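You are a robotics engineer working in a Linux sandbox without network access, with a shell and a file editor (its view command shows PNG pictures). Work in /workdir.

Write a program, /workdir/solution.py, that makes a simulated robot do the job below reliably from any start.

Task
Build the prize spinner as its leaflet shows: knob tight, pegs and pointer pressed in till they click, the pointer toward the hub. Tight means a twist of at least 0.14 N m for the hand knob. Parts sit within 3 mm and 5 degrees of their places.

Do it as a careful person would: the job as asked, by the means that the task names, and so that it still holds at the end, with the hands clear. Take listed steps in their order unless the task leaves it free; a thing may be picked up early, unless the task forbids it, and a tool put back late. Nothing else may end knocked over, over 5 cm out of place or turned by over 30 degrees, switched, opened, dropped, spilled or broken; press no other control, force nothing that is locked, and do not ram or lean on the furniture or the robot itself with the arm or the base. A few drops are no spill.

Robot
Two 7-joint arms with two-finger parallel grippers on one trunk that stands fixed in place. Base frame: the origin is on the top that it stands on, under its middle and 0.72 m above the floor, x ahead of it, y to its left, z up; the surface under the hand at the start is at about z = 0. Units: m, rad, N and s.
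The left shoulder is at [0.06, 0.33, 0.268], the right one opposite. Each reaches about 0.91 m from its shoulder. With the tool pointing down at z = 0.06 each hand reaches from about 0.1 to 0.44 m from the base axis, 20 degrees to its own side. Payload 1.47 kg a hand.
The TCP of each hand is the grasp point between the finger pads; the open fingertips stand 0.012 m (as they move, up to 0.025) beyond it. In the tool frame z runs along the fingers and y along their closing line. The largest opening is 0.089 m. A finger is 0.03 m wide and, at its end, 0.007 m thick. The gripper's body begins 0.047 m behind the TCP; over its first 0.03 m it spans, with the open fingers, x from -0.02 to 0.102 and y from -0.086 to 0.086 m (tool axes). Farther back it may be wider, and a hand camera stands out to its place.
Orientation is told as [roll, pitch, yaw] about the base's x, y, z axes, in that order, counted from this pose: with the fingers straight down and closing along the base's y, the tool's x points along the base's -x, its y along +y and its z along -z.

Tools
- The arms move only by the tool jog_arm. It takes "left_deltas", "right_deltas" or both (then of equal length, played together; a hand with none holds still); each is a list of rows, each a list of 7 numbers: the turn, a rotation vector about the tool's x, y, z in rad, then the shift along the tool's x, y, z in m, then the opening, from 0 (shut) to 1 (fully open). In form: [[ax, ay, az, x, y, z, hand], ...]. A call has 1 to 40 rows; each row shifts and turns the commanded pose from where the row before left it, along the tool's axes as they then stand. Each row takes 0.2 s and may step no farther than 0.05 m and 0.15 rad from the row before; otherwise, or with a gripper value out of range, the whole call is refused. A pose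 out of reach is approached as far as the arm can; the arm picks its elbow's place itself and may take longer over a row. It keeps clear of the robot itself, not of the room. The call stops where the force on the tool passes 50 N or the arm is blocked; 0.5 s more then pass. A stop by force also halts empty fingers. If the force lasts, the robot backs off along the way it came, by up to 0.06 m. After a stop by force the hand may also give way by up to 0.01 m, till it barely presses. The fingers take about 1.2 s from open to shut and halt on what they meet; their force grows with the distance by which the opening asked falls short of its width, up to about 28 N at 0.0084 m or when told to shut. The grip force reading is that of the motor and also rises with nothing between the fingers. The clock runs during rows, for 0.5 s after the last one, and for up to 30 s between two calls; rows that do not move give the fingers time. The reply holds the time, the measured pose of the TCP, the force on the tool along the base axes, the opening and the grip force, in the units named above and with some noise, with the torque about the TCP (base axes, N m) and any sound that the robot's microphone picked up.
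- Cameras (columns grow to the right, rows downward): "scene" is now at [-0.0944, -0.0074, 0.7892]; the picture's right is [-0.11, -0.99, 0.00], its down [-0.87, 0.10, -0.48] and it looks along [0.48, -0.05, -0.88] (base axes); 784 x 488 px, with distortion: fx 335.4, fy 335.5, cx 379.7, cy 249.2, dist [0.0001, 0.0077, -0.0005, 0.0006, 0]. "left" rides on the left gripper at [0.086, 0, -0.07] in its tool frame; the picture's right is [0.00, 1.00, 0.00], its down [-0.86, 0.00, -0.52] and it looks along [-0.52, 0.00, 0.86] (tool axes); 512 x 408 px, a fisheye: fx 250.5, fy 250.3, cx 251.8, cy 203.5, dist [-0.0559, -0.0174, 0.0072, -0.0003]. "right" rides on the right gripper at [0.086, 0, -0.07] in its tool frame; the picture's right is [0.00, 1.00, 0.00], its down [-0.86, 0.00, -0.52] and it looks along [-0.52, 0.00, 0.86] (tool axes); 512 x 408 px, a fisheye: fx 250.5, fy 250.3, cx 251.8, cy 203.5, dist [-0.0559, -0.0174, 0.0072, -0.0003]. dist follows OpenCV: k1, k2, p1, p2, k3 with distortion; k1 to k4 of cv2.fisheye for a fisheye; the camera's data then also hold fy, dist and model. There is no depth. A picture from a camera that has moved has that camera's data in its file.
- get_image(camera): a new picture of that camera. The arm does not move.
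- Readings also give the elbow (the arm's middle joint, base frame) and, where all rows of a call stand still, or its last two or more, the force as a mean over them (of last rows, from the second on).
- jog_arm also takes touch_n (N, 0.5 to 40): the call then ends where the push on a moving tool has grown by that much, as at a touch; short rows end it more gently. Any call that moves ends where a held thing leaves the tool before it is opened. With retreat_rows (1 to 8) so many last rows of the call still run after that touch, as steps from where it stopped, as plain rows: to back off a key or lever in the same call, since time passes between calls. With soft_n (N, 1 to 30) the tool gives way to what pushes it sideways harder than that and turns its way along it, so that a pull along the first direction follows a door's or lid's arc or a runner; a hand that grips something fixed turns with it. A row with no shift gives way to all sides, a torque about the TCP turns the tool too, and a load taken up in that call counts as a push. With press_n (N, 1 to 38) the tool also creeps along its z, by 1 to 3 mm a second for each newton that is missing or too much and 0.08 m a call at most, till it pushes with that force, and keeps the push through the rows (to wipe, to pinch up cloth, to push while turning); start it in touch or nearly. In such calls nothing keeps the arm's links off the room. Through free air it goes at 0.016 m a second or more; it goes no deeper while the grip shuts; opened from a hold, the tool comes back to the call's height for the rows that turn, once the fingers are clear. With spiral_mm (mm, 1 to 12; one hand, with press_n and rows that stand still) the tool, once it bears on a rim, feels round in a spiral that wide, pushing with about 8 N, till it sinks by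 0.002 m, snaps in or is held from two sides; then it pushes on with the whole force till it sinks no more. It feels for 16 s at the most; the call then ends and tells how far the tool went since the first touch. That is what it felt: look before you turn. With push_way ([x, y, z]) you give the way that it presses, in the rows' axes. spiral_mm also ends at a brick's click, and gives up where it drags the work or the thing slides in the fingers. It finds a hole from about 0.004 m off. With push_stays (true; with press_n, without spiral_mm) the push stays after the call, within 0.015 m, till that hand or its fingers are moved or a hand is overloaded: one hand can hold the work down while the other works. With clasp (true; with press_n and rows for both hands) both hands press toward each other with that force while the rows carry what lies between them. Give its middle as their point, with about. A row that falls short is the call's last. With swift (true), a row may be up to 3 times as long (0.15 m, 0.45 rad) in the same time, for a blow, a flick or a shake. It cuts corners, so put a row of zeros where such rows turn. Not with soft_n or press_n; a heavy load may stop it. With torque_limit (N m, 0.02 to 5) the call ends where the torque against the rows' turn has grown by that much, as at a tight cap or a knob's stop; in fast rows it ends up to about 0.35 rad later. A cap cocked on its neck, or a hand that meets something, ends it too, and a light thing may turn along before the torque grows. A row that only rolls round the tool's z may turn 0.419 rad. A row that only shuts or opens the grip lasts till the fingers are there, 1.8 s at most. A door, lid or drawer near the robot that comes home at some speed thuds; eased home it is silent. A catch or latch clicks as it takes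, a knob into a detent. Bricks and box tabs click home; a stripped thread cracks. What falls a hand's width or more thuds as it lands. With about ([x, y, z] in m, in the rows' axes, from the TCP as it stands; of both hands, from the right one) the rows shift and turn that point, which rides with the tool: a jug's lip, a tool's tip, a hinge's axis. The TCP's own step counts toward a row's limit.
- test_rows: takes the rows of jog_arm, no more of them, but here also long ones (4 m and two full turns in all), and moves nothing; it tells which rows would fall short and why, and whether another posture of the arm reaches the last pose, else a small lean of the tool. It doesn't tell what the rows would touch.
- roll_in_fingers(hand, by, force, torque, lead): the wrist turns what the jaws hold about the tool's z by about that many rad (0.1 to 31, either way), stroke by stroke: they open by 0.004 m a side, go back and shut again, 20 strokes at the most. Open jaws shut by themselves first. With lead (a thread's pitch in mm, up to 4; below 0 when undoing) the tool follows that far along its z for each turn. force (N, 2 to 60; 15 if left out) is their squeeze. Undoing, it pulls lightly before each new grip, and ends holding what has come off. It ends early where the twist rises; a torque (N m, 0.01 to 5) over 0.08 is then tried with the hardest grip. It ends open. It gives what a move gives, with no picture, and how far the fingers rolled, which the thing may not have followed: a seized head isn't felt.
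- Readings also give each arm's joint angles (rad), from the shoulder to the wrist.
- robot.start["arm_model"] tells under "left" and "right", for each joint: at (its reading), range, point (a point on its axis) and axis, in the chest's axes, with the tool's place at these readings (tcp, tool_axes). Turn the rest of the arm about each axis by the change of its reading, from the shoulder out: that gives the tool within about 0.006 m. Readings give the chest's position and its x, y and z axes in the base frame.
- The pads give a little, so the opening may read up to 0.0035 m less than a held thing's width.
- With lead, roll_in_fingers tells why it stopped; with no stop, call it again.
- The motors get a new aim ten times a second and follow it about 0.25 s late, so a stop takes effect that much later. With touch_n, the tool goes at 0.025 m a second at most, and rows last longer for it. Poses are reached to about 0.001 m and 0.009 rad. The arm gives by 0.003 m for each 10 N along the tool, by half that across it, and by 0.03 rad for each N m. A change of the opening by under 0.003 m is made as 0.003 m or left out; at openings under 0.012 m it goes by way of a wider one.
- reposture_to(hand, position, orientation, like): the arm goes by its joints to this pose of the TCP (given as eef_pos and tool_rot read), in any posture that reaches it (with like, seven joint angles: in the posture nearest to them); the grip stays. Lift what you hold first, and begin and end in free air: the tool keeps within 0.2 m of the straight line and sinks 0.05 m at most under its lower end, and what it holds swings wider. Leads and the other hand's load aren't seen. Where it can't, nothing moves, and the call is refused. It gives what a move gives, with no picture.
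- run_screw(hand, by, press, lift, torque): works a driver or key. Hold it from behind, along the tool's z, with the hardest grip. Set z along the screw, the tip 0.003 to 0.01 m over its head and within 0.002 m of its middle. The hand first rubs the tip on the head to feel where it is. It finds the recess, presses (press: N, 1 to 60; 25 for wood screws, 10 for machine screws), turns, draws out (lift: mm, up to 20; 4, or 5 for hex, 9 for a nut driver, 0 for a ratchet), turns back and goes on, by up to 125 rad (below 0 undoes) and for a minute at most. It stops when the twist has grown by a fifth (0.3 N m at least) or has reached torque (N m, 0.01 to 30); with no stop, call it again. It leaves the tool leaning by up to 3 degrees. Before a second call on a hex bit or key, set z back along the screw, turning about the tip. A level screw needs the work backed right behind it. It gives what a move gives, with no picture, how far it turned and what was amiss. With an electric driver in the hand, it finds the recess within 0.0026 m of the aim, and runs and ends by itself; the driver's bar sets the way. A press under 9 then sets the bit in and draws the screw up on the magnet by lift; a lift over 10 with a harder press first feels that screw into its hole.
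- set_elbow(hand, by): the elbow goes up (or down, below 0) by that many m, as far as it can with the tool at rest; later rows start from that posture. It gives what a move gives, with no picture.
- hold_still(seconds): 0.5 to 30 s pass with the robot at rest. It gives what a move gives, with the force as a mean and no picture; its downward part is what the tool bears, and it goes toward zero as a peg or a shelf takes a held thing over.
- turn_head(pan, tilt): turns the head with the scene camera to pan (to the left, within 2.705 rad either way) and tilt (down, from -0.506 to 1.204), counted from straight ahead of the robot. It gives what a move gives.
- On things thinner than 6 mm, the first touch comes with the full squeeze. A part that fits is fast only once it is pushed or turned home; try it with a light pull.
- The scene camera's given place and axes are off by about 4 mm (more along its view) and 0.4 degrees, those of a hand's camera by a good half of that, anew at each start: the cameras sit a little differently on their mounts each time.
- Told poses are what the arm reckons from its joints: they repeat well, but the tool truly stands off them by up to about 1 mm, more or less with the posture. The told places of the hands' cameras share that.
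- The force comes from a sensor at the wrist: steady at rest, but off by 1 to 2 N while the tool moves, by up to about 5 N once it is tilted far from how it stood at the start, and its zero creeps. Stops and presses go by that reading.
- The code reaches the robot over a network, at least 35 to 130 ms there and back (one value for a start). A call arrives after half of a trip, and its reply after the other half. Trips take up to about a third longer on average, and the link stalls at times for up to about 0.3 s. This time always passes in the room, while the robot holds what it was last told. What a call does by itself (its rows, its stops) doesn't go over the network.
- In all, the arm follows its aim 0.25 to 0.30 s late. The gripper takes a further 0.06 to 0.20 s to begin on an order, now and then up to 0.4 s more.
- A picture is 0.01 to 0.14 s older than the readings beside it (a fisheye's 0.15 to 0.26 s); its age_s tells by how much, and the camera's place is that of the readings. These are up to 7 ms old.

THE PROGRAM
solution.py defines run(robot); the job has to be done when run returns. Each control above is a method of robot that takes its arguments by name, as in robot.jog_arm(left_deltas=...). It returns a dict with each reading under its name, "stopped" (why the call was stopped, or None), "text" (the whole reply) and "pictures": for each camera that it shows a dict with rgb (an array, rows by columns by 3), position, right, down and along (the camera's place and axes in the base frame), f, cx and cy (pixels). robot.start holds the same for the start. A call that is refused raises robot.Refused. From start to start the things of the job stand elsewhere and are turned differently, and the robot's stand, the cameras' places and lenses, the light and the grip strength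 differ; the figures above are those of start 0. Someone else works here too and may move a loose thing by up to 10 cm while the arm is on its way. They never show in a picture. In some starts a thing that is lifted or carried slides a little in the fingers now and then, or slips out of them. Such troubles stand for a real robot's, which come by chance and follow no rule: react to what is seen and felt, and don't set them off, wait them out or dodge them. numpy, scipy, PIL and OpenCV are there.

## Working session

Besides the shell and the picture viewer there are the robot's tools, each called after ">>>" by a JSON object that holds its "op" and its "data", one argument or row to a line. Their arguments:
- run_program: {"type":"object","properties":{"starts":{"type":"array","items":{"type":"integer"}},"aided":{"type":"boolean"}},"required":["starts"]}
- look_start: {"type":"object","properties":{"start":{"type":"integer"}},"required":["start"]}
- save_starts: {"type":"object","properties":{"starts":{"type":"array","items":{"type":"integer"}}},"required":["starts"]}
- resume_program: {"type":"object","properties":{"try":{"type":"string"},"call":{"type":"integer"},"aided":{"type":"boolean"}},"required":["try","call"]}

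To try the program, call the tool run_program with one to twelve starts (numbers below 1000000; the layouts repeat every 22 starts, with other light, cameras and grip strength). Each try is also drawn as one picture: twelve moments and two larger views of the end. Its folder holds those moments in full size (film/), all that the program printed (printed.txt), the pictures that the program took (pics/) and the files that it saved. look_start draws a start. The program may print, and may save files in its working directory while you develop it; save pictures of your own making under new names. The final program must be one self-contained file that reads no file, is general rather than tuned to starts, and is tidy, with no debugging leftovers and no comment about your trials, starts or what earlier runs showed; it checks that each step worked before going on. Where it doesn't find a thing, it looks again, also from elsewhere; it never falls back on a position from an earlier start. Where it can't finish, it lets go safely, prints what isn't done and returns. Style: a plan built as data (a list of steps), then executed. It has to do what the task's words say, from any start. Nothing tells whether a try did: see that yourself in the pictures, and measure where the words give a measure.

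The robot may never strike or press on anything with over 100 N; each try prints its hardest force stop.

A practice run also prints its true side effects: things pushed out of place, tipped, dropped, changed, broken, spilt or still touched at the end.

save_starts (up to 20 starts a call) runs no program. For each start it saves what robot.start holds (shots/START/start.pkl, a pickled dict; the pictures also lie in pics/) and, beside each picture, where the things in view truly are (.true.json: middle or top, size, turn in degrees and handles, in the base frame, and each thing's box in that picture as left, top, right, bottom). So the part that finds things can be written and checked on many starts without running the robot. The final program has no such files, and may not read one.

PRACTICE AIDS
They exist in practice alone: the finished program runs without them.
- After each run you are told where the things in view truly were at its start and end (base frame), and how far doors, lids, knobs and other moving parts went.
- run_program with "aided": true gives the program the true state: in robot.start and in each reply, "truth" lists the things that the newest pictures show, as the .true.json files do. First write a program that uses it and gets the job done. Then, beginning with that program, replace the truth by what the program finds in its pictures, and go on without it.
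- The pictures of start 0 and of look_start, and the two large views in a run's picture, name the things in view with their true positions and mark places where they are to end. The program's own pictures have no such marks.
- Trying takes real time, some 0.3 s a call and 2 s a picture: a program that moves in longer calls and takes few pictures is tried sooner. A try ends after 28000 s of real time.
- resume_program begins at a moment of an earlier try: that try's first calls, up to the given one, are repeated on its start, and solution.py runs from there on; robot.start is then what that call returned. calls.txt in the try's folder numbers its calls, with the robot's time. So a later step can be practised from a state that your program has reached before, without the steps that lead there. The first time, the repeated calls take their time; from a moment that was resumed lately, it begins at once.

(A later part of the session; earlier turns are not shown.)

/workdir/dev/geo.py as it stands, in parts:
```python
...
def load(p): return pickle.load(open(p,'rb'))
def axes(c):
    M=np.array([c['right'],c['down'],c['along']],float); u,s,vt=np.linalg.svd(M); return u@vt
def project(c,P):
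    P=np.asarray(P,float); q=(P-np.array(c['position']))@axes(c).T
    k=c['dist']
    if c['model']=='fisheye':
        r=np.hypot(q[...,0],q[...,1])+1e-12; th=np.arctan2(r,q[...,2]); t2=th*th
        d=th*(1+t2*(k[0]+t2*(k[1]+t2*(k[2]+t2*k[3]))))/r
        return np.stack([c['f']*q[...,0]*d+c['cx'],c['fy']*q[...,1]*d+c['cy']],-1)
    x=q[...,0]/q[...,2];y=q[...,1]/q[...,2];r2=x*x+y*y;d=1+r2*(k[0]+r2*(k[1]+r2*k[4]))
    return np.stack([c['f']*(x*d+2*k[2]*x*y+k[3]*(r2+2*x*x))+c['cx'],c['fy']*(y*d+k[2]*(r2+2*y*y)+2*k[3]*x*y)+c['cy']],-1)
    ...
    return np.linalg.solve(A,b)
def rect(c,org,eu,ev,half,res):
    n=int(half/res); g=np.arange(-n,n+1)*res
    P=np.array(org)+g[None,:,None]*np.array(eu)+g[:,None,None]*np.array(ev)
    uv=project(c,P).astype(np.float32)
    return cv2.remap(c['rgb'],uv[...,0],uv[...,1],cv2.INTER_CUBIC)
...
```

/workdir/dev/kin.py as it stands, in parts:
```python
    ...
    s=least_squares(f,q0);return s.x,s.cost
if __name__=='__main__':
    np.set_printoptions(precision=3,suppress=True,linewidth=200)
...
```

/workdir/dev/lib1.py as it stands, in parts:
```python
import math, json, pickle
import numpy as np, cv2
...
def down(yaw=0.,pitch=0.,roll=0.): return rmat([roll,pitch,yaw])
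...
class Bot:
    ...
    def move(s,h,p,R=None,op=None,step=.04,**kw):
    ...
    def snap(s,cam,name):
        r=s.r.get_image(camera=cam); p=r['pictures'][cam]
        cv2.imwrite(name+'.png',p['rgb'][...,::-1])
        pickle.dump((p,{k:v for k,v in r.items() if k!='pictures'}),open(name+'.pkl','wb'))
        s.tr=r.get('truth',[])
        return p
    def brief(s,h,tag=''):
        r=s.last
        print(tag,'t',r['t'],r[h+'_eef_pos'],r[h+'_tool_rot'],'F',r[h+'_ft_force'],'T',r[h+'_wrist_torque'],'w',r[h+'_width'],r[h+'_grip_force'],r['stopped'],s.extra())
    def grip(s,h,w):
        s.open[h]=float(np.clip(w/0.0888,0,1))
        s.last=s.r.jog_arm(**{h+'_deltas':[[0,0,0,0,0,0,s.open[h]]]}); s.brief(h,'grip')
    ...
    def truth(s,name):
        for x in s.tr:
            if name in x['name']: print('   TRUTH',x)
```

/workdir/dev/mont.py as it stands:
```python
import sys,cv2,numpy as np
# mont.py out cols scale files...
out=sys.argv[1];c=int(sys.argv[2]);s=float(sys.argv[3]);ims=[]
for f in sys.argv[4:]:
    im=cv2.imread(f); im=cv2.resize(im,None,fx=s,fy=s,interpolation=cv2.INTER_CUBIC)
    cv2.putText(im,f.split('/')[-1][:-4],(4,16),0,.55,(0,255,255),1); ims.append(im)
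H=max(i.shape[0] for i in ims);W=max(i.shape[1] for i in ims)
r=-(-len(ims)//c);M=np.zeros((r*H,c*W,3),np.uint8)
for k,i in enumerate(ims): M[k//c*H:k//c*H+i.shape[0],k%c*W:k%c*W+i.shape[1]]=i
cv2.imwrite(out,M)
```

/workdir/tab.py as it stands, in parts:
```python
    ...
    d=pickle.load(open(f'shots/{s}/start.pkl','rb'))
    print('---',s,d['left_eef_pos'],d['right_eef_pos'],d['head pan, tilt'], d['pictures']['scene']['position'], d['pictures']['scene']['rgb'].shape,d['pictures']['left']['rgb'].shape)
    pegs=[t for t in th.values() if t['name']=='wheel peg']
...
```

View /workdir/v/a.png

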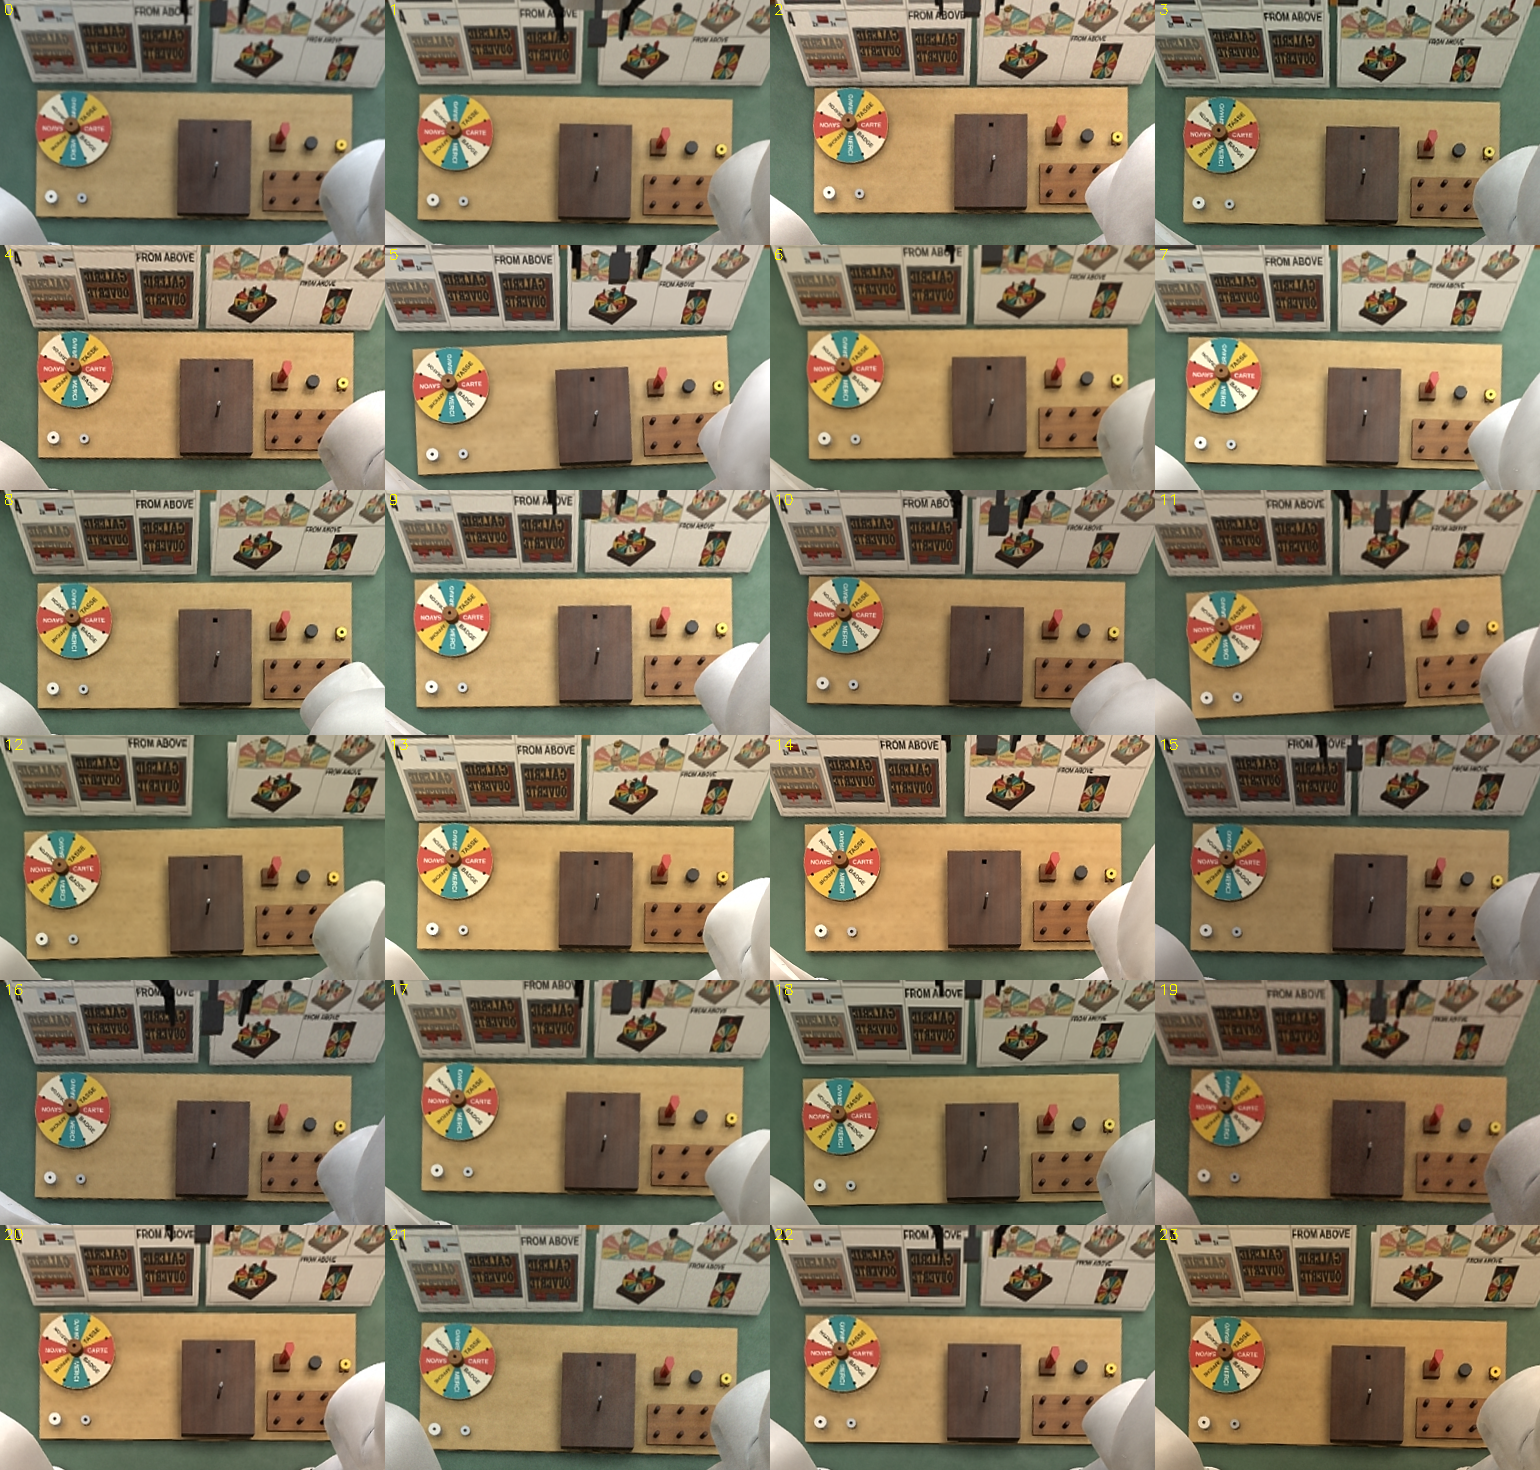

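View /workdir/v/b.png

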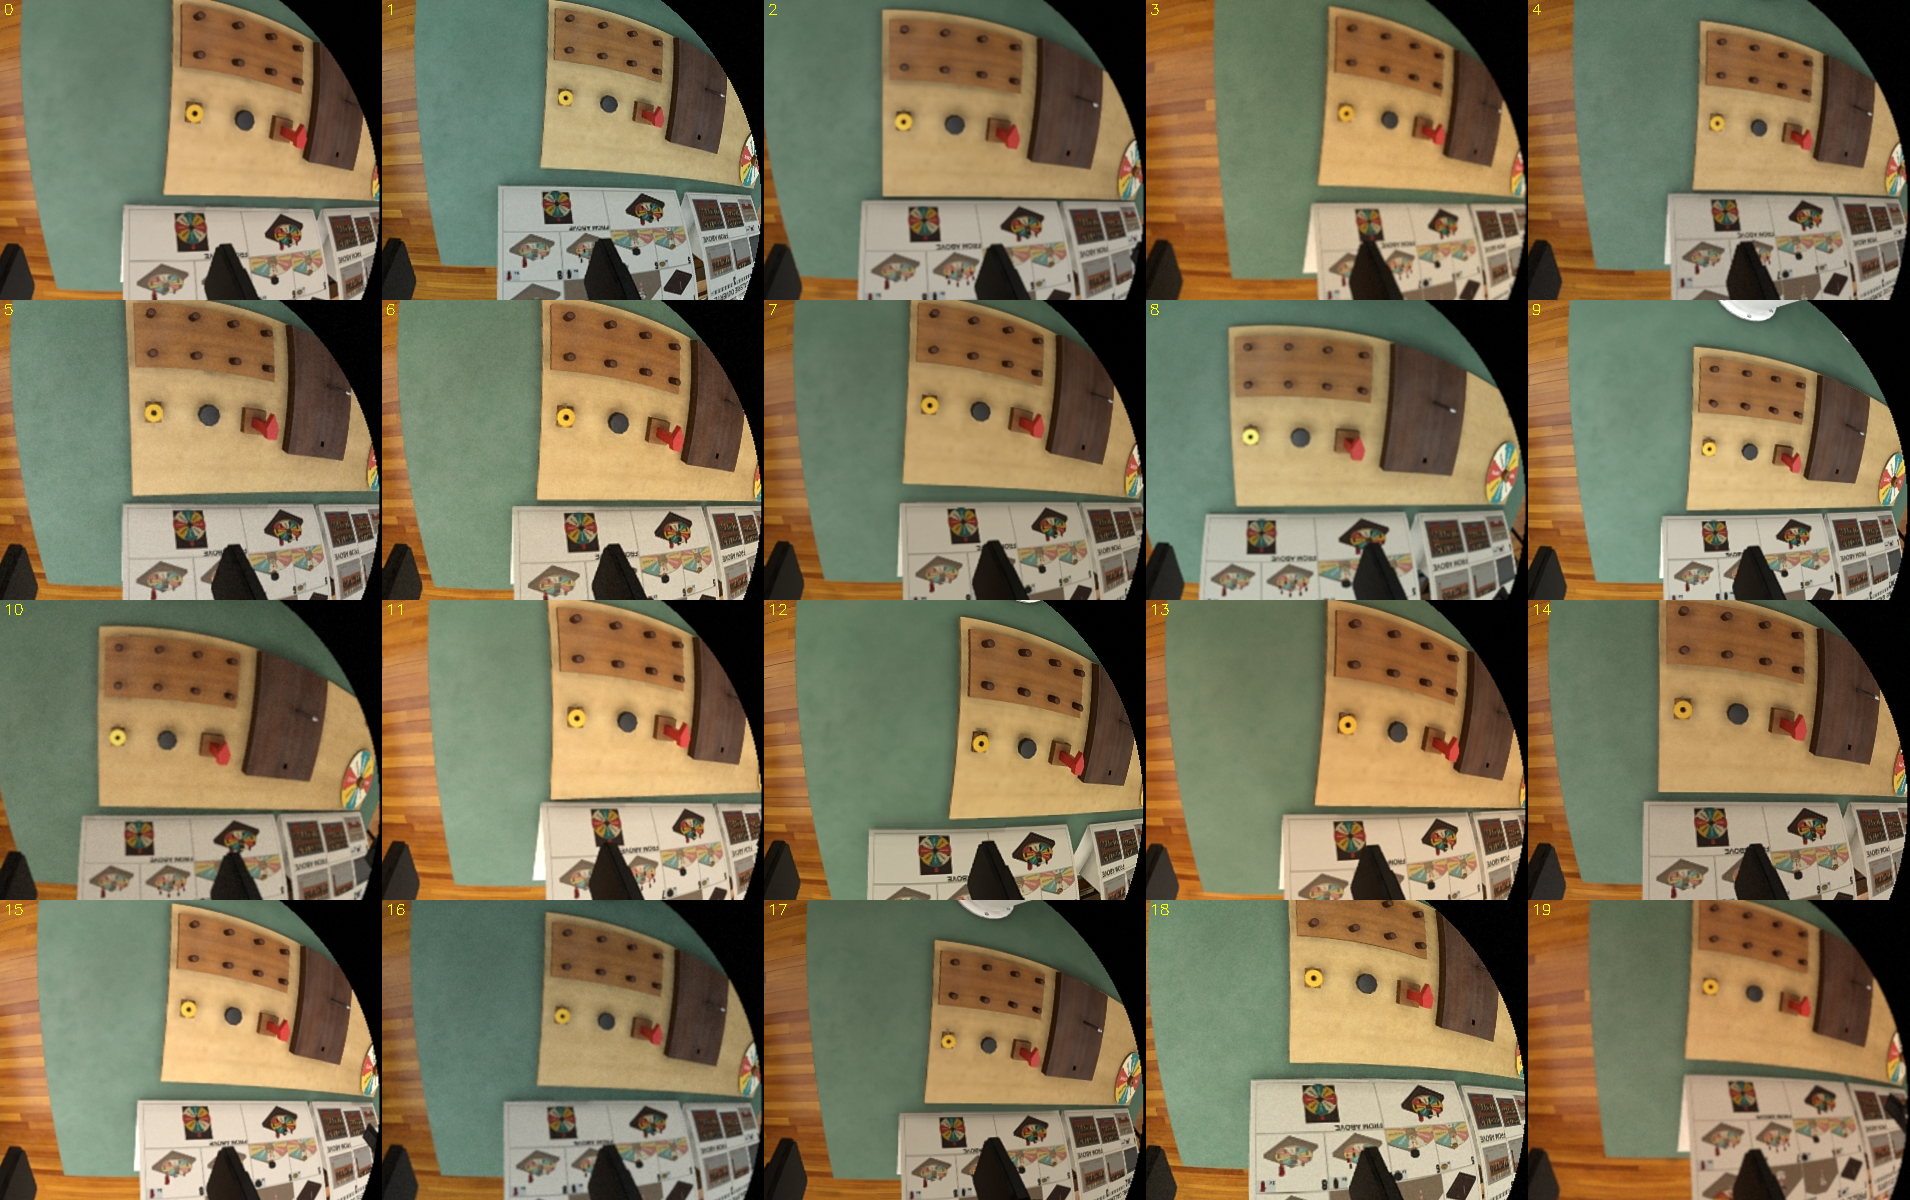

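```bash
cd /workdir; cat > dev/fit0.py <<'E'
import sys; sys.path.insert(0,'dev')
from geo import *
from scipy.spatial.transform import Rotation as Rot
from scipy.optimize import least_squares
from scipy.ndimage import gaussian_filter1d
np.set_printoptions(precision=2,suppress=True,linewidth=200)
R0=np.diag([-1.,1.,-1.])
def circ(c,r,n,z=0):
    a=np.arange(n)*2*np.pi/n; u=np.stack([np.cos(a),np.sin(a),0*a],1)
    return np.array([c[0],c[1],z])+r*u, np.stack([-u[:,1],u[:,0],0*a],1)
def wheel_parts(rim=.095,rh=.081,rr=.00325,hub=.018):
    out={}
    L=[];H=[]
    for k in range(8):
        a=np.pi/8+k*np.pi/4;u=np.array([np.cos(a),np.sin(a),0]);r=np.r_[np.linspace(.04,.074,14),.088,.091]
        L.append((r[:,None]*u,np.tile(u,(len(r),1)))); H.append(circ(rh*u,rr,12))
    cat=lambda l:(np.concatenate([x[0] for x in l]),np.concatenate([x[1] for x in l]))
    return dict(lines=cat(L),holes=cat(H),rim=circ([0,0],rim,96),bore=circ([0,0],.00425,16,hub))
def edges(c,P,T,reach):
    uv=project(c,P);t=project(c,P+T*1e-4)-uv;t/=np.linalg.norm(t,axis=1)[:,None];n=np.stack([t[:,1],-t[:,0]],1)
    s=np.arange(-reach-2,reach+2.01,.25)
    img=c['rgb'].astype(np.float32);pr=0
    for o in(-.7,0,.7):
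        g=(uv[:,None]+s[None,:,None]*n[:,None]+o*t[:,None]).astype(np.float32)
        pr=pr+cv2.remap(img,g[...,0],g[...,1],cv2.INTER_CUBIC)/3
    d=np.linalg.norm(gaussian_filter1d(pr,2.5,axis=1,order=1),axis=2)*4
    w=d*np.exp(-.5*(s/(reach*1.2))**2)*(abs(s)<=reach)
    i=w.argmax(1);k=np.arange(len(P))
    for _ in range(3):
        i=np.clip(i,1,len(s)-2);i=i+np.argmax([d[k,i-1],d[k,i],d[k,i+1]],0)-1
    i=np.clip(i,1,len(s)-2)
    a,b,e=d[k,i-1],d[k,i],d[k,i+1];off=s[i]+.25*np.clip(.5*(a-e)/np.minimum(a-2*b+e,-1e-6),-1,1)
    return uv+off[:,None]*n,n,b
def place(x,P): return Rot.from_rotvec(x[3:6]).apply(P)+x[:3]
def fit(c,P,T,x,reaches=(6,3,2,1.5)):
    for r in reaches:
        q,n,g=edges(c,place(x,P),Rot.from_rotvec(x[3:6]).apply(T),r);w=np.clip(g/15,0,1)
        f=lambda x:((project(c,place(x,P))-q)*n).sum(1)*w
        x=least_squares(f,x,loss='soft_l1',f_scale=r/8,x_scale=[1e-3]*3+[1e-2]*3).x
    return x,q,n,w,f(x)
if __name__=='__main__':
    parts=wheel_parts();names=['lines','holes','rim','bore']
    P=np.concatenate([parts[k][0] for k in names]);T=np.concatenate([parts[k][1] for k in names]);lab=np.concatenate([[k]*len(parts[k][0]) for k in names])
    D=[]
    for i in range(8):
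        c,r=load(f'runs/006_start0/cal{i}.pkl')
        x,q,n,w,res=fit(c,P,T,np.array([.405,.267,.021,0,0,-.015]),(8,5,3,2,1.5))
        print(i,x[:3]*1e3,np.degrees(x[3:]),{k:(round(res[lab==k].mean(),2),round(res[lab==k].std(),2)) for k in names})
        Rt=Rot.from_euler('xyz',r['left_tool_rot']).as_matrix()@R0
        print('    told mount',(np.array(c['position'])-r['left_eef_pos'])@Rt*1e3)
        D.append((c,q,n,w))
    def cam(c,d):
        A=axes(c);c=dict(c);c['position']=c['position']+d[:3]@A;A=Rot.from_rotvec(d[3:6]).as_matrix()@A;c['right'],c['down'],c['along']=A;return c
    def f(v,sel):
        pp=wheel_parts(*v[12:16]);Pp=np.concatenate([pp[k][0] for k in names])
        return np.concatenate([((project(cam(c,v[6:12]),place(v[:6],Pp))-q)*n).sum(1)*w for c,q,n,w in [D[i] for i in sel]]+[[(v[12]-.095)*1e3]])
    for sel in [range(8),[0,1,2,3],[0,1,4,5],[0,1,2,6,7]]:
        s=least_squares(f,np.r_[x,np.zeros(6),.095,.081,.00325,.018],args=(sel,),loss='soft_l1',f_scale=.3,x_scale=1e-3);v=s.x
        print(list(sel),'wheel',v[:3]*1e3,np.degrees(v[3:6]),'cam',v[6:9]*1e3,np.degrees(v[9:12]),v[12:]*1e3,s.fun.std())
        for i in range(8):
            pp=wheel_parts(*v[12:16]);Pp=np.concatenate([pp[k][0] for k in names])
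            xx=fit(cam(D[i][0],v[6:12]),Pp,T,v[:6],(3,1.5))[0];print('   ',i,(xx[:3]-v[:3])*1e3,np.degrees(xx[3:]))
E
python3 dev/fit0.py
```

```text
0 [404.66 265.93  21.12] [ 0.26  0.2  -0.45] {'lines': (np.float64(0.01), np.float64(0.15)), 'holes': (np.float64(0.37), np.float64(0.46)), 'rim': (np.float64(0.22), np.float64(0.57)), 'bore': (np.float64(-0.12), np.float64(0.17))}Traceback (most recent call last):
  File "/workdir/dev/fit0.py", line 49, in <module>
    Rt=Rot.from_euler('xyz',r['left_tool_rot']).as_matrix()@R0
                            ~^^^^^^^^^^^^^^^^^
KeyError: 'left_tool_rot'
```

```bash
cd /workdir; python3 -c "
import pickle
c,r=pickle.load(open('runs/006_start0/cal0.pkl','rb')); print({k:v for k,v in r.items() if k!='truth'})"; sed -i '/Rt=Rot.from_euler/d;/told mount/d' dev/fit0.py; python3 dev/fit0.py | sed 's/np.float64//g'
```

```text
{'stopped': None, 'text': 'taken', 'taken': ''}
0 [404.66 265.93  21.12] [ 0.26  0.2  -0.45] {'lines': ((0.01), (0.15)), 'holes': ((0.37), (0.46)), 'rim': ((0.22), (0.57)), 'bore': ((-0.12), (0.17))}
1 [407.45 266.63  20.59] [-0.06  0.13 -0.5 ] {'lines': ((0.0), (0.17)), 'holes': ((0.38), (0.33)), 'rim': ((0.13), (0.6)), 'bore': ((-0.11), (0.12))}
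2 [407.51 269.51  20.37] [-0.11 -0.19 -0.51] {'lines': ((0.01), (0.11)), 'holes': ((0.43), (0.27)), 'rim': ((0.13), (0.59)), 'bore': ((-0.0), (0.12))}
3 [403.02 267.98  21.07] [ 0.32 -0.14 -0.44] {'lines': ((0.01), (0.14)), 'holes': ((0.37), (0.36)), 'rim': ((0.08), (0.61)), 'bore': ((-0.08), (0.12))}
4 [405.11 265.61  20.9 ] [ 0.09 -0.02 -0.53] {'lines': ((0.01), (0.13)), 'holes': ((0.26), (0.3)), 'rim': ((0.22), (0.71)), 'bore': ((-0.12), (0.13))}
5 [404.63 265.88  21.16] [ 0.08  0.11 -0.45] {'lines': ((0.01), (0.15)), 'holes': ((0.31), (0.54)), 'rim': ((0.29), (0.58)), 'bore': ((-0.22), (0.2))}
6 [404.71 266.12  20.24] [ 0.26  0.16 -0.46] {'lines': ((0.0), (0.11)), 'holes': ((0.19), (0.3)), 'rim': ((0.21), (0.57)), 'bore': ((-0.18), (0.14))}
7 [405.05 265.89  21.48] [ 0.23  0.11 -0.42] {'lines': ((0.0), (0.18)), 'holes': ((0.46), (0.66)), 'rim': ((0.22), (0.67)), 'bore': ((-0.23), (0.14))}
[0, 1, 2, 3, 4, 5, 6, 7] wheel [405.49 268.19  21.51] [ 0.03 -0.11 -0.31] cam [2.46 0.12 1.55] [0.14 0.02 0.19] [94.26 79.82  3.53 17.71] 0.4024712805873638
    0 [-0.06  0.03  0.15] [ 0.1   0.02 -0.29]
    1 [ 0.09 -0.04 -0.28] [ 0.03 -0.1  -0.35]
    2 [-0.08  0.11 -0.49] [ 0.03 -0.14 -0.34]
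    3 [-0.06 -0.07  0.14] [ 0.15 -0.11 -0.28]
    4 [-0.14 -0.12  0.27] [ 0.19 -0.18 -0.31]
    5 [-0.29  0.    0.38] [-0.09 -0.05 -0.33]
    6 [0.08 0.11 0.06] [ 0.12 -0.04 -0.3 ]
    7 [-0.08  0.13  0.23] [ 0.04 -0.06 -0.29]
[0, 1, 2, 3] wheel [405.47 268.15  36.55] [ 0.07 -0.13 -5.83] cam [  7.87   8.64 -13.25] [ 0.18  2.89 -4.51] [95.27 80.78  3.59 17.89] 0.372242230556707
    0 [-0.12  0.08  0.31] [ 0.1  -0.05 -5.8 ]
    1 [ 0.02 -0.03 -0.13] [ 0.08 -0.1  -5.85]
    2 [-0.04  0.1  -0.32] [ 0.09 -0.13 -5.84]
    3 [-0.01  0.01  0.28] [ 0.07 -0.14 -5.79]
    4 [ 0.43 -1.21  2.07] [-1.12 -0.41 -5.89]
    5 [-4.5  -0.09 -0.56] [ 1.52 -0.16 -5.59]
    6 [-0.01  0.15 -0.46] [ 0.14 -0.1  -5.81]
    7 [ 0.14 -2.65  0.86] [ 0.04 -0.12 -5.79]
[0, 1, 4, 5] wheel [405.58 268.2   21.44] [-0.05 -0.09 -0.24] cam [2.59 0.26 1.41] [0.12 0.03 0.3 ] [94.45 79.95  3.53 17.72] 0.39275480915031763
    0 [-0.03  0.02  0.1 ] [ 0.03  0.04 -0.21]
    1 [ 0.05  0.06 -0.35] [-0.   -0.16 -0.27]
    2 [-0.24  0.17 -0.55] [ 0.08 -0.21 -0.26]
    3 [-0.1  -0.19  0.08] [ 0.14 -0.04 -0.2 ]
    4 [-0.07 -0.04  0.18] [ 0.15 -0.15 -0.21]
    5 [-0.23 -0.    0.38] [-0.18 -0.03 -0.27]
    6 [ 0.09  0.03 -0.08] [ 0.05 -0.01 -0.22]
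    7 [0.   0.21 0.25] [-0.03 -0.04 -0.2 ]
[0, 1, 2, 6, 7] wheel [405.55 268.2   17.16] [-0.  -0.1 -0.6] cam [ 2.96 -1.98  5.51] [ 0.09  0.23 -0.03] [94.07 79.68  3.54 17.69] 0.39289584591497956
    0 [-0.1   0.02  0.29] [ 0.03  0.06 -0.59]
    1 [ 0.05 -0.04 -0.14] [-0.04 -0.14 -0.64]
    2 [-0.11  0.08 -0.35] [ 0.05 -0.22 -0.63]
    3 [-0.11 -0.1   0.27] [ 0.16 -0.02 -0.58]
    4 [-1.52 -0.44  0.5 ] [ 0.02 -0.17 -0.57]
    5 [0.91 0.02 0.69] [-0.07 -0.   -0.63]
    6 [-0.    0.03  0.31] [ 0.05  0.01 -0.59]
    7 [-0.13  0.01  0.26] [-0.04 -0.01 -0.58]
```

```bash
cd /workdir; cat > dev/core0.py <<'E'

from scipy.optimize import least_squares
from scipy.ndimage import gaussian_filter1d
def axes(c):
    M=np.array([c['right'],c['down'],c['along']],float); u,s,vt=np.linalg.svd(M); return u@vt
E
python3 - <<'E'
g=open('/workdir/dev/geo.py').read(); f=open('/workdir/dev/fit0.py').read()
a=g[g.index('def project'):g.index('def rect')]
b=f[f.index('def circ'):f.index("if __name__")]
open('/workdir/dev/core0.py','a').write(a+b+'''
_p=wheel_parts(.094,.08,.0035,.018)
WP=np.concatenate([_p[k][0] for k in('lines','holes')]);WT=np.concatenate([_p[k][1] for k in('lines','holes')])
def cam(c,d):
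    A=axes(c);c=dict(c);c['position']=c['position']+d[:3]@A;A=Rot.from_rotvec(d[3:6]).as_matrix()@A;c['right'],c['down'],c['along']=A;return c
def calibrate(pics,x):
    D=[]
    for c in pics:
        xx,q,n,w,res=fit(c,WP,WT,x,(8,5,3,2,1.5));D.append((c,q,n,w));print('  view',xx[:3]*1e3,np.degrees(xx[3:]),res.std())
    def f(v): return np.concatenate([((project(cam(c,v[6:12]),place(v[:6],WP))-q)*n).sum(1)*w for c,q,n,w in D]+[v[6:9]/.002,v[9:12]/.004])
    v=least_squares(f,np.r_[x,np.zeros(6)],loss='soft_l1',f_scale=.3,x_scale=1e-3).x
    print('wheel',v[:3]*1e3,np.degrees(v[3:6]),'cam',v[6:9]*1e3,np.degrees(v[9:12]))
    return v[:6],v[6:]
np.set_printoptions(precision=4,suppress=True,linewidth=200)
''')
E
sed -i 's/s.last=s.r.jog_arm(\*\*{h+._deltas.:rows\[i:i+40\]},\*\*kw)/s.last=s.r.jog_arm(**{h+"_deltas":rows[i:i+40]},**kw)/; s/r=s.r.get_image(camera=cam); p=/time.sleep(.3); r=s.r.get_image(camera=cam); p=/; s/^import math, json, pickle/import math, json, pickle, time/' dev/lib1.py
cat dev/lib1.py dev/core0.py > solution.py; cat >> solution.py <<'E'
def run(robot):
    b=Bot(robot); h='right'
    ax=np.array([.278,-.077,0])
    b.move(h,[0.36,-0.30,0.22],down(1.3))
    pics=[]
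    for i,(yaw,pitch) in enumerate([(1.3,0),(1.3,.3),(1.3,-.3),(2.7,0)]):
        b.move(h,ax+[.03*math.cos(yaw),.03*math.sin(yaw),.175],down(yaw,pitch)); pics.append(b.snap(h,f'cal{i}'))
    x,d=calibrate(pics,np.array([.278,-.077,.068,0,0,-.04]))
    ax[:2]=x[:2]
    # washer
    b.move(h,[0.36,-0.30,0.2],down(1.3))
    R=down(0);tip=R@[0,0,.0247];xy=[.366,-.402]
    b.move(h,np.array([*xy,.125])-tip,R,op=.5)
    b.move(h,np.array([*xy,.05])-tip,R); b.snap(h,'washer_pre')
    b.move(h,np.array([*xy,.019])-tip,R); b.grip(h,0); b.snap(h,'washer_grip')
    b.move(h,np.array([*xy,.125])-tip,R); b.snap(h,'washer_held')
    R=down(1.3)
    b.move(h,ax+[0,0,.125]-tip,R); b.snap(h,'washer_over')
    b.move(h,ax+[0,0,.101]-tip,R); b.snap(h,'washer_over2')
    for z in (.098,.096,.094,.092,.090,.088,.086,.085):
        b.move(h,ax+[0,0,z]-tip,R,step=.002)
        if b.last[h+'_ft_force'][2]>8: break
    b.snap(h,'washer_in'); b.grip(h,.04)
    b.move(h,ax+[0,0,.135]-tip,R); b.snap(h,'washer_after'); b.truth('washer'); b.truth('plinth')
    # knob
    R=down(math.radians(17));xy=[.367,-.324]
    b.move(h,np.array([*xy,.135])-tip,R,op=.55)
    b.move(h,np.array([*xy,.06])-tip,R); b.snap(h,'knob_pre')
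    b.move(h,np.array([*xy,.021])-tip,R); b.grip(h,0); b.snap(h,'knob_grip')
    b.move(h,np.array([*xy,.135])-tip,R); b.snap(h,'knob_held')
    b.move('left',[.30,.08,.17],down(-.6,-.5));
    R=down(2.4)
    b.move(h,ax+[0,0,.135]-tip,R); b.snap(h,'knob_over'); b.snap('left','knob_side')
    b.move(h,ax+[0,0,.11]-tip,R); b.snap(h,'knob_over2'); b.snap('left','knob_side2')
    b.move(h,ax+[0,0,.095]-tip,R,step=.002,touch_n=4); b.brief(h); b.snap('left','knob_side3'); b.truth('knob')
E
```

```text
(no output)
```

>>> {"op": "resume_program", "data": {
  "try": "runs/007_start0",
  "call": 65,
  "aided": true
}}

```text
start 0: the program ran to its end; ended at 151 s after 51 calls; force stops 0; side effects: spinner knob is still touched; picture: runs/008_start0/film.png
truly, at the start (base frame, m): spinner plinth middle [0.304, -0.084, 0.055], turned -91.0 degrees; axle collar middle [0.233, 0.322, 0.019], turned -91.0 degrees; thrust bearing middle [0.232, 0.247, 0.017], turned -91.0 degrees; thick washer middle [0.366, -0.402, 0.022], turned -91.0 degrees; painted wheel middle [0.405, 0.268, 0.026], turned -91.0 degrees; wheel peg middle [0.222, -0.228, 0.029], turned -1.0 degrees; wheel peg middle [0.222, -0.286, 0.029], turned -1.0 degrees; wheel peg middle [0.221, -0.344, 0.029], turned -1.0 degrees; wheel peg middle [0.221, -0.402, 0.029], turned -1.0 degrees; wheel peg middle [0.282, -0.228, 0.029], turned -1.0 degrees; wheel peg middle [0.282, -0.286, 0.029], turned -1.0 degrees; wheel peg middle [0.281, -0.344, 0.029], turned -1.0 degrees; wheel peg middle [0.281, -0.402, 0.029], turned -1.0 degrees; hand knob middle [0.367, -0.324, 0.023], turned -1.0 degrees; wheel pointer middle [0.366, -0.244, 0.046], turned -91.0 degrees; spinner board middle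 [0.344, -0.034, 0.013], turned -91.0 degrees
truly, at the end (base frame, m): spinner plinth middle [0.303, -0.077, 0.055], turned -92.0 degrees; thick washer middle [0.278, -0.077, 0.088], turned -16.0 degrees; painted wheel middle [0.278, -0.077, 0.072], turned -93.0 degrees; wheel peg middle [0.223, -0.228, 0.029], turned -1.0 degrees; wheel peg middle [0.222, -0.286, 0.029], turned -1.0 degrees; wheel peg middle [0.221, -0.344, 0.029], turned -1.0 degrees; wheel peg middle [0.221, -0.402, 0.029], turned -1.0 degrees; wheel peg middle [0.283, -0.228, 0.029], turned -1.0 degrees; wheel peg middle [0.282, -0.286, 0.029], turned -1.0 degrees; wheel peg middle [0.281, -0.344, 0.029], turned -1.0 degrees; wheel peg middle [0.281, -0.402, 0.029], turned -1.0 degrees; hand knob middle [0.278, -0.077, 0.108], turned 120.0 degrees; wheel pointer middle [0.366, -0.244, 0.046], turned -91.0 degrees; spinner board middle [0.344, -0.034, 0.013], turned -91.0 degrees; leaflet middle [0.632, 0.17, 0.133], turned -90.0 degrees; leaflet middle [0.626, -0.291, 0.133], turned -92.0 degrees
8], 'size': [0.026, 0.026, 0.004], 'yaw': -16.0, 'tilt': 0, 'foot_top_z': [0.086, 0.09]}
   TRUTH {'name': 'spinner plinth', 'centre': [0.303, -0.077, 0.055], 'size': [0.18, 0.23, 0.086], 'yaw': -92.0, 'tilt': 0, 'foot_top_z': [0.012, 0.098]}
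move right [ 0.367  -0.324   0.1597] err [-0.7  0.5 -0.1] [-0.07  0.22  0.02] None [0.0, 0.1, 0.3] [-0.806, -0.674, 0.796, 2.67, 0.538, 1.051, 2.424] []
move right [ 0.367  -0.324   0.0847] err [-1.  -1.1 -0.3] [-0.07  0.22  0.02] None [0.3, 0.2, 0.2] [-0.871, -0.459, 0.967, 2.773, 0.576, 0.731, 2.436] []
move right [ 0.367  -0.324   0.0457] err [-0.4 -0.8  0.3] [0.03 0.31 0.02] None [-0.2, -0.1, -0.2] [-0.99, -0.278, 1.11, 2.801, 0.51, 0.529, 2.499] []
grip t 138.8 [0.3667, -0.3248, 0.0461] [0.0, 0.003, 0.295] F [0.1, -0.3, 0.6] T [0.05, 0.02, 0.0] w 0.0319 28.3 None []
move right [ 0.367  -0.324   0.1597] err [-0.3 -0.5  0.6] [-0.07  0.22  0.02] None [-0.1, -0.4, -0.3] [-0.817, -0.675, 0.799, 2.669, 0.539, 1.056, 2.417] []
move left [0.3  0.08 0.17] err [-0.5 -1.  -0.8] [ 0.05 -0.1   0.17] None [-0.2, 0.9, 0.2] [0.731, -0.658, 0.131, 2.986, -0.138, 0.326, -2.766] []
move right [ 0.2783 -0.077   0.1597] err [-0.4 -0.5  0.5] [ 0.24  0.09 -0.  ] None [0.1, -0.4, -0.1] [-0.026, -0.564, 0.848, 2.595, 0.503, 1.002, 1.192] []
move right [ 0.2783 -0.077   0.1347] err [-0.1 -0.8  0.7] [ 0.24  0.09 -0.11] None [0.6, -0.2, 0.6] [-0.044, -0.51, 0.899, 2.634, 0.511, 0.906, 1.199] []
move right [ 0.2783 -0.077   0.1197] err [-0.3 -0.  12.1] [ 0.36  0.06 -0.12] stopped in row 3 (right hand): the force on the tool changed by as much as was asked; the commanded pose now lies on the row's line, as far along as the tool got [0.1, -0.5, 0.1] [-0.045, -0.497, 0.908, 2.639, 0.511, 0.892, 1.203] ["stopped in row 3 (right hand): the force on the tool changed by as much as was asked; the commanded pose now lies on the row's line, as far along as the tool got"]
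 t 150.6 [0.278, -0.077, 0.1318] [-0.004, -0.005, 2.398] F [0.1, -0.5, 0.1] T [0.12, -0.01, 0.02] w 0.0316 28.0 stopped in row 3 (right hand): the force on the tool changed by as much as was asked; the commanded pose now lies on the row's line, as far along as the tool got ["stopped in row 3 (right hand): the force on the tool changed by as much as was asked; the commanded pose now lies on the row's line, as far along as the tool got"]
   TRUTH {'name': 'hand knob', 'centre': [0.278, -0.077, 0.108], 'size': [0.032, 0.032, 0.021], 'yaw': 120.0, 'tilt': 0, 'foot_top_z': [0.097, 0.118]}
```

```bash
cd /workdir; cat > dev/pr.sh <<'E'
grep -v "wheel p" $1/printed.txt | sed 's/stopped in row \([0-9]*\) (\([a-z]*\) hand): the force on the tool changed by as much as was asked; the commanded pose now lies on the row.s line, as far along as the tool got/TOUCH\1/g' | cut -c1-${2:-330}
E
sh dev/pr.sh runs/008_start0 | head -42; cd runs/008_start0;  python3 ../../dev/mont.py ../../v/a.png 3 1 washer_pre.png washer_grip.png washer_over.png washer_after.png knob_pre.png knob_grip.png knob_over.png knob_side.png knob_side3.png
```

```text
move right [ 0.36 -0.3   0.22] err [-0.4 -0.1 -0.6] [-0.32 -0.09  0.12] None [0.2, -0.3, 0.1] [-0.52, -0.688, 0.536, 2.58, 0.349, 1.194, 1.62] []
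move right [ 0.286  -0.0481  0.175 ] err [-0.9  0.5 -0.1] [-0.34 -0.14 -0.06] None [0.4, -0.4, -0.1] [-0.328, -0.712, 1.107, 2.459, 0.686, 1.155, 2.182] []
move right [ 0.286  -0.0481  0.175 ] err [-0.1 -0.4  0.5] [-0.12  0.2  -0.22] None [0.7, 0.2, 0.5] [-0.599, -0.635, 1.382, 2.225, 0.456, 1.361, 2.337] []
move right [ 0.286  -0.0481  0.175 ] err [-0.1 -0.3  0.9] [0.14 0.07 0.09] None [-0.4, -0.6, -0.5] [-0.105, -0.763, 0.894, 2.677, 0.962, 0.958, 1.977] []
move right [ 0.2509 -0.0642  0.175 ] err [-0.1 -0.   0.7] [0.05 0.1  0.17] None [-0.3, 0.4, 0.4] [0.082, -0.618, 0.808, 2.587, 0.501, 1.068, 0.969] []
  view [280.074  -77.7973  68.3787] [-0.1646 -0.26   -2.652 ] 0.16041981435823738
  view [280.1583 -77.6778  68.4627] [-0.0703 -0.2483 -2.5779] 0.1592681803244317
  view [280.1236 -77.8239  68.2478] [-0.3299 -0.2807 -2.7345] 0.26802534481712975
  view [279.3774 -75.3285  68.2032] [ 0.1556 -0.2119 -2.756 ] 0.152561784998255
wheel [278.333  -76.9814  68.0685] [-0.2187 -0.1018 -2.7342] cam [1.3498 0.1687 0.3812] [-0.0213 -0.1495 -0.1574]
move right [ 0.36 -0.3   0.2 ] err [-0.5 -1.3  0.7] [0.17 0.19 0.06] None [0.1, 0.1, 0.3] [-0.546, -0.672, 0.572, 2.618, 0.38, 1.145, 1.599] []
move right [ 0.366  -0.402   0.1497] err [-0.5 -0.8  0.1] [ 0.23 -0.12 -0.29] None [0.2, 0.1, 0.0] [-1.0, -0.579, 0.754, 2.674, 0.476, 0.969, 2.527] []
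move right [ 0.366  -0.402   0.0747] err [ 0.  -0.1  1.2] [ 0.23  0.11 -0.17] None [-0.2, -0.2, 0.0] [-1.073, -0.344, 0.911, 2.765, 0.464, 0.649, 2.573] []
move right [ 0.366  -0.402   0.0437] err [-0.7  0.   0.7] [ 0.23 -0.   -0.17] None [0.0, 0.1, 0.2] [-1.164, -0.197, 1.004, 2.793, 0.368, 0.485, 2.646] []
grip t 115.3 [0.3652, -0.4021, 0.0443] [0.002, 0.0, -0.003] F [-0.1, 0.1, 0.4] T [0.01, 0.0, 0.0] w 0.026 27.7 None []
move right [ 0.366  -0.402   0.1497] err [-0.3 -0.3  1. ] [ 0.11 -0.11 -0.17] None [0.3, -0.4, 0.6] [-1.014, -0.59, 0.768, 2.672, 0.489, 0.977, 2.517] []
move right [ 0.2783 -0.077   0.1497] err [-0.3  0.2  0.2] [ 0.17 -0.05  0.11] None [-0.1, -0.2, -0.1] [-0.241, -0.709, 1.047, 2.59, 0.698, 1.072, 2.14] []
move right [ 0.2783 -0.077   0.1257] err [-0.8 -0.7  0.2] [0.03 0.11 0.06] None [0.0, -0.3, 0.0] [-0.267, -0.663, 1.117, 2.623, 0.726, 0.988, 2.136] []
move right [ 0.2783 -0.077   0.1227] err [-0.5 -0.3  0.7] [ 0.06 -0.02  0.06] None [0.7, -0.2, 0.1] [-0.272, -0.656, 1.127, 2.627, 0.73, 0.976, 2.136] []
move right [ 0.2783 -0.077   0.1207] err [-0.3 -0.3  0.4] [ 0.06 -0.02  0.06] None [0.6, -0.2, -0.3] [-0.274, -0.651, 1.134, 2.628, 0.731, 0.967, 2.136] []
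move right [ 0.2783 -0.077   0.1187] err [-0.3 -0.3  0.7] [ 0.06 -0.02  0.06] None [0.1, -0.3, 0.2] [-0.278, -0.648, 1.14, 2.63, 0.733, 0.962, 2.136] []
move right [ 0.2783 -0.077   0.1167] err [-0.5 -0.5  0.3] [0.   0.   0.06] None [0.1, -0.6, -0.1] [-0.281, -0.642, 1.148, 2.634, 0.737, 0.953, 2.135] []
move right [ 0.2783 -0.077   0.1147] err [-0.6 -0.1  1. ] [0.   0.   0.06] None [0.1, -0.6, 0.2] [-0.284, -0.639, 1.154, 2.634, 0.737, 0.946, 2.135] []
move right [ 0.2783 -0.077   0.1127] err [-0.2 -0.2  0.7] [ 0.06 -0.02  0.06] None [0.1, -0.1, 0.0] [-0.29, -0.632, 1.162, 2.637, 0.74, 0.937, 2.135] []
move right [ 0.2783 -0.077   0.1107] err [-0.2  0.1  0.3] [0.   0.   0.06] None [0.1, -0.1, 0.3] [-0.293, -0.627, 1.169, 2.639, 0.742, 0.929, 2.135] []
move right [ 0.2783 -0.077   0.1097] err [0.1 0.4 1.3] [ 0.06 -0.02  0.06] None [0.4, -0.1, 3.1] [-0.293, -0.627, 1.171, 2.639, 0.742, 0.927, 2.135] []
grip t 130.3 [0.2783, -0.0768, 0.1099] [0.0, -0.001, 1.301] F [0.3, -0.4, 0.4] T [0.07, 0.05, 0.01] w 0.04 0.1 None []
move right [ 0.2783 -0.077   0.1597] err [-0.8 -0.6  0.4] [ 0.19 -0.17 -0.  ] None [0.0, -0.2, 0.0] [-0.236, -0.733, 1.021, 2.578, 0.691, 1.11, 2.138] []
   TRUTH {'name': 'thick washer', 'centre': [0.279, -0.076, 0.088], 'size': [0.026, 0.026, 0.004], 'yaw': -16.0, 'tilt': 0, 'foot_top_z': [0.086, 0.09]}
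   TRUTH {'name': 'spinner plinth', 'centre': [0.303, -0.077, 0.055], 'size': [0.18, 0.23, 0.086], 'yaw': -92.0, 'tilt': 0, 'foot_top_z': [0.012, 0.098]}
move right [ 0.367  -0.324   0.1597] err [-0.7  0.5 -0.1] [-0.07  0.22  0.02] None [0.0, 0.1, 0.3] [-0.806, -0.674, 0.796, 2.67, 0.538, 1.051, 2.424] []
move right [ 0.367  -0.324   0.0847] err [-1.  -1.1 -0.3] [-0.07  0.22  0.02] None [0.3, 0.2, 0.2] [-0.871, -0.459, 0.967, 2.773, 0.576, 0.731, 2.436] []
move right [ 0.367  -0.324   0.0457] err [-0.4 -0.8  0.3] [0.03 0.31 0.02] None [-0.2, -0.1, -0.2] [-0.99, -0.278, 1.11, 2.801, 0.51, 0.529, 2.499] []
grip t 138.8 [0.3667, -0.3248, 0.0461] [0.0, 0.003, 0.295] F [0.1, -0.3, 0.6] T [0.05, 0.02, 0.0] w 0.0319 28.3 None []
move right [ 0.367  -0.324   0.1597] err [-0.3 -0.5  0.6] [-0.07  0.22  0.02] None [-0.1, -0.4, -0.3] [-0.817, -0.675, 0.799, 2.669, 0.539, 1.056, 2.417] []
move left [0.3  0.08 0.17] err [-0.5 -1.  -0.8] [ 0.05 -0.1   0.17] None [-0.2, 0.9, 0.2] [0.731, -0.658, 0.131, 2.986, -0.138, 0.326, -2.766] []
move right [ 0.2783 -0.077   0.1597] err [-0.4 -0.5  0.5] [ 0.24  0.09 -0.  ] None [0.1, -0.4, -0.1] [-0.026, -0.564, 0.848, 2.595, 0.503, 1.002, 1.192] []
move right [ 0.2783 -0.077   0.1347] err [-0.1 -0.8  0.7] [ 0.24  0.09 -0.11] None [0.6, -0.2, 0.6] [-0.044, -0.51, 0.899, 2.634, 0.511, 0.906, 1.199] []
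move right [ 0.2783 -0.077   0.1197] err [-0.3 -0.  12.1] [ 0.36  0.06 -0.12] TOUCH3 [0.1, -0.5, 0.1] [-0.045, -0.497, 0.908, 2.639, 0.511, 0.892, 1.203] ["TOUCH3"]
 t 150.6 [0.278, -0.077, 0.1318] [-0.004, -0.005, 2.398] F [0.1, -0.5, 0.1] T [0.12, -0.01, 0.02] w 0.0316 28.0 TOUCH3 ["TOUCH3"]
   TRUTH {'name': 'hand knob', 'centre': [0.278, -0.077, 0.108], 'size': [0.032, 0.032, 0.021], 'yaw': 120.0, 'tilt': 0, 'foot_top_z': [0.097, 0.118]}
```

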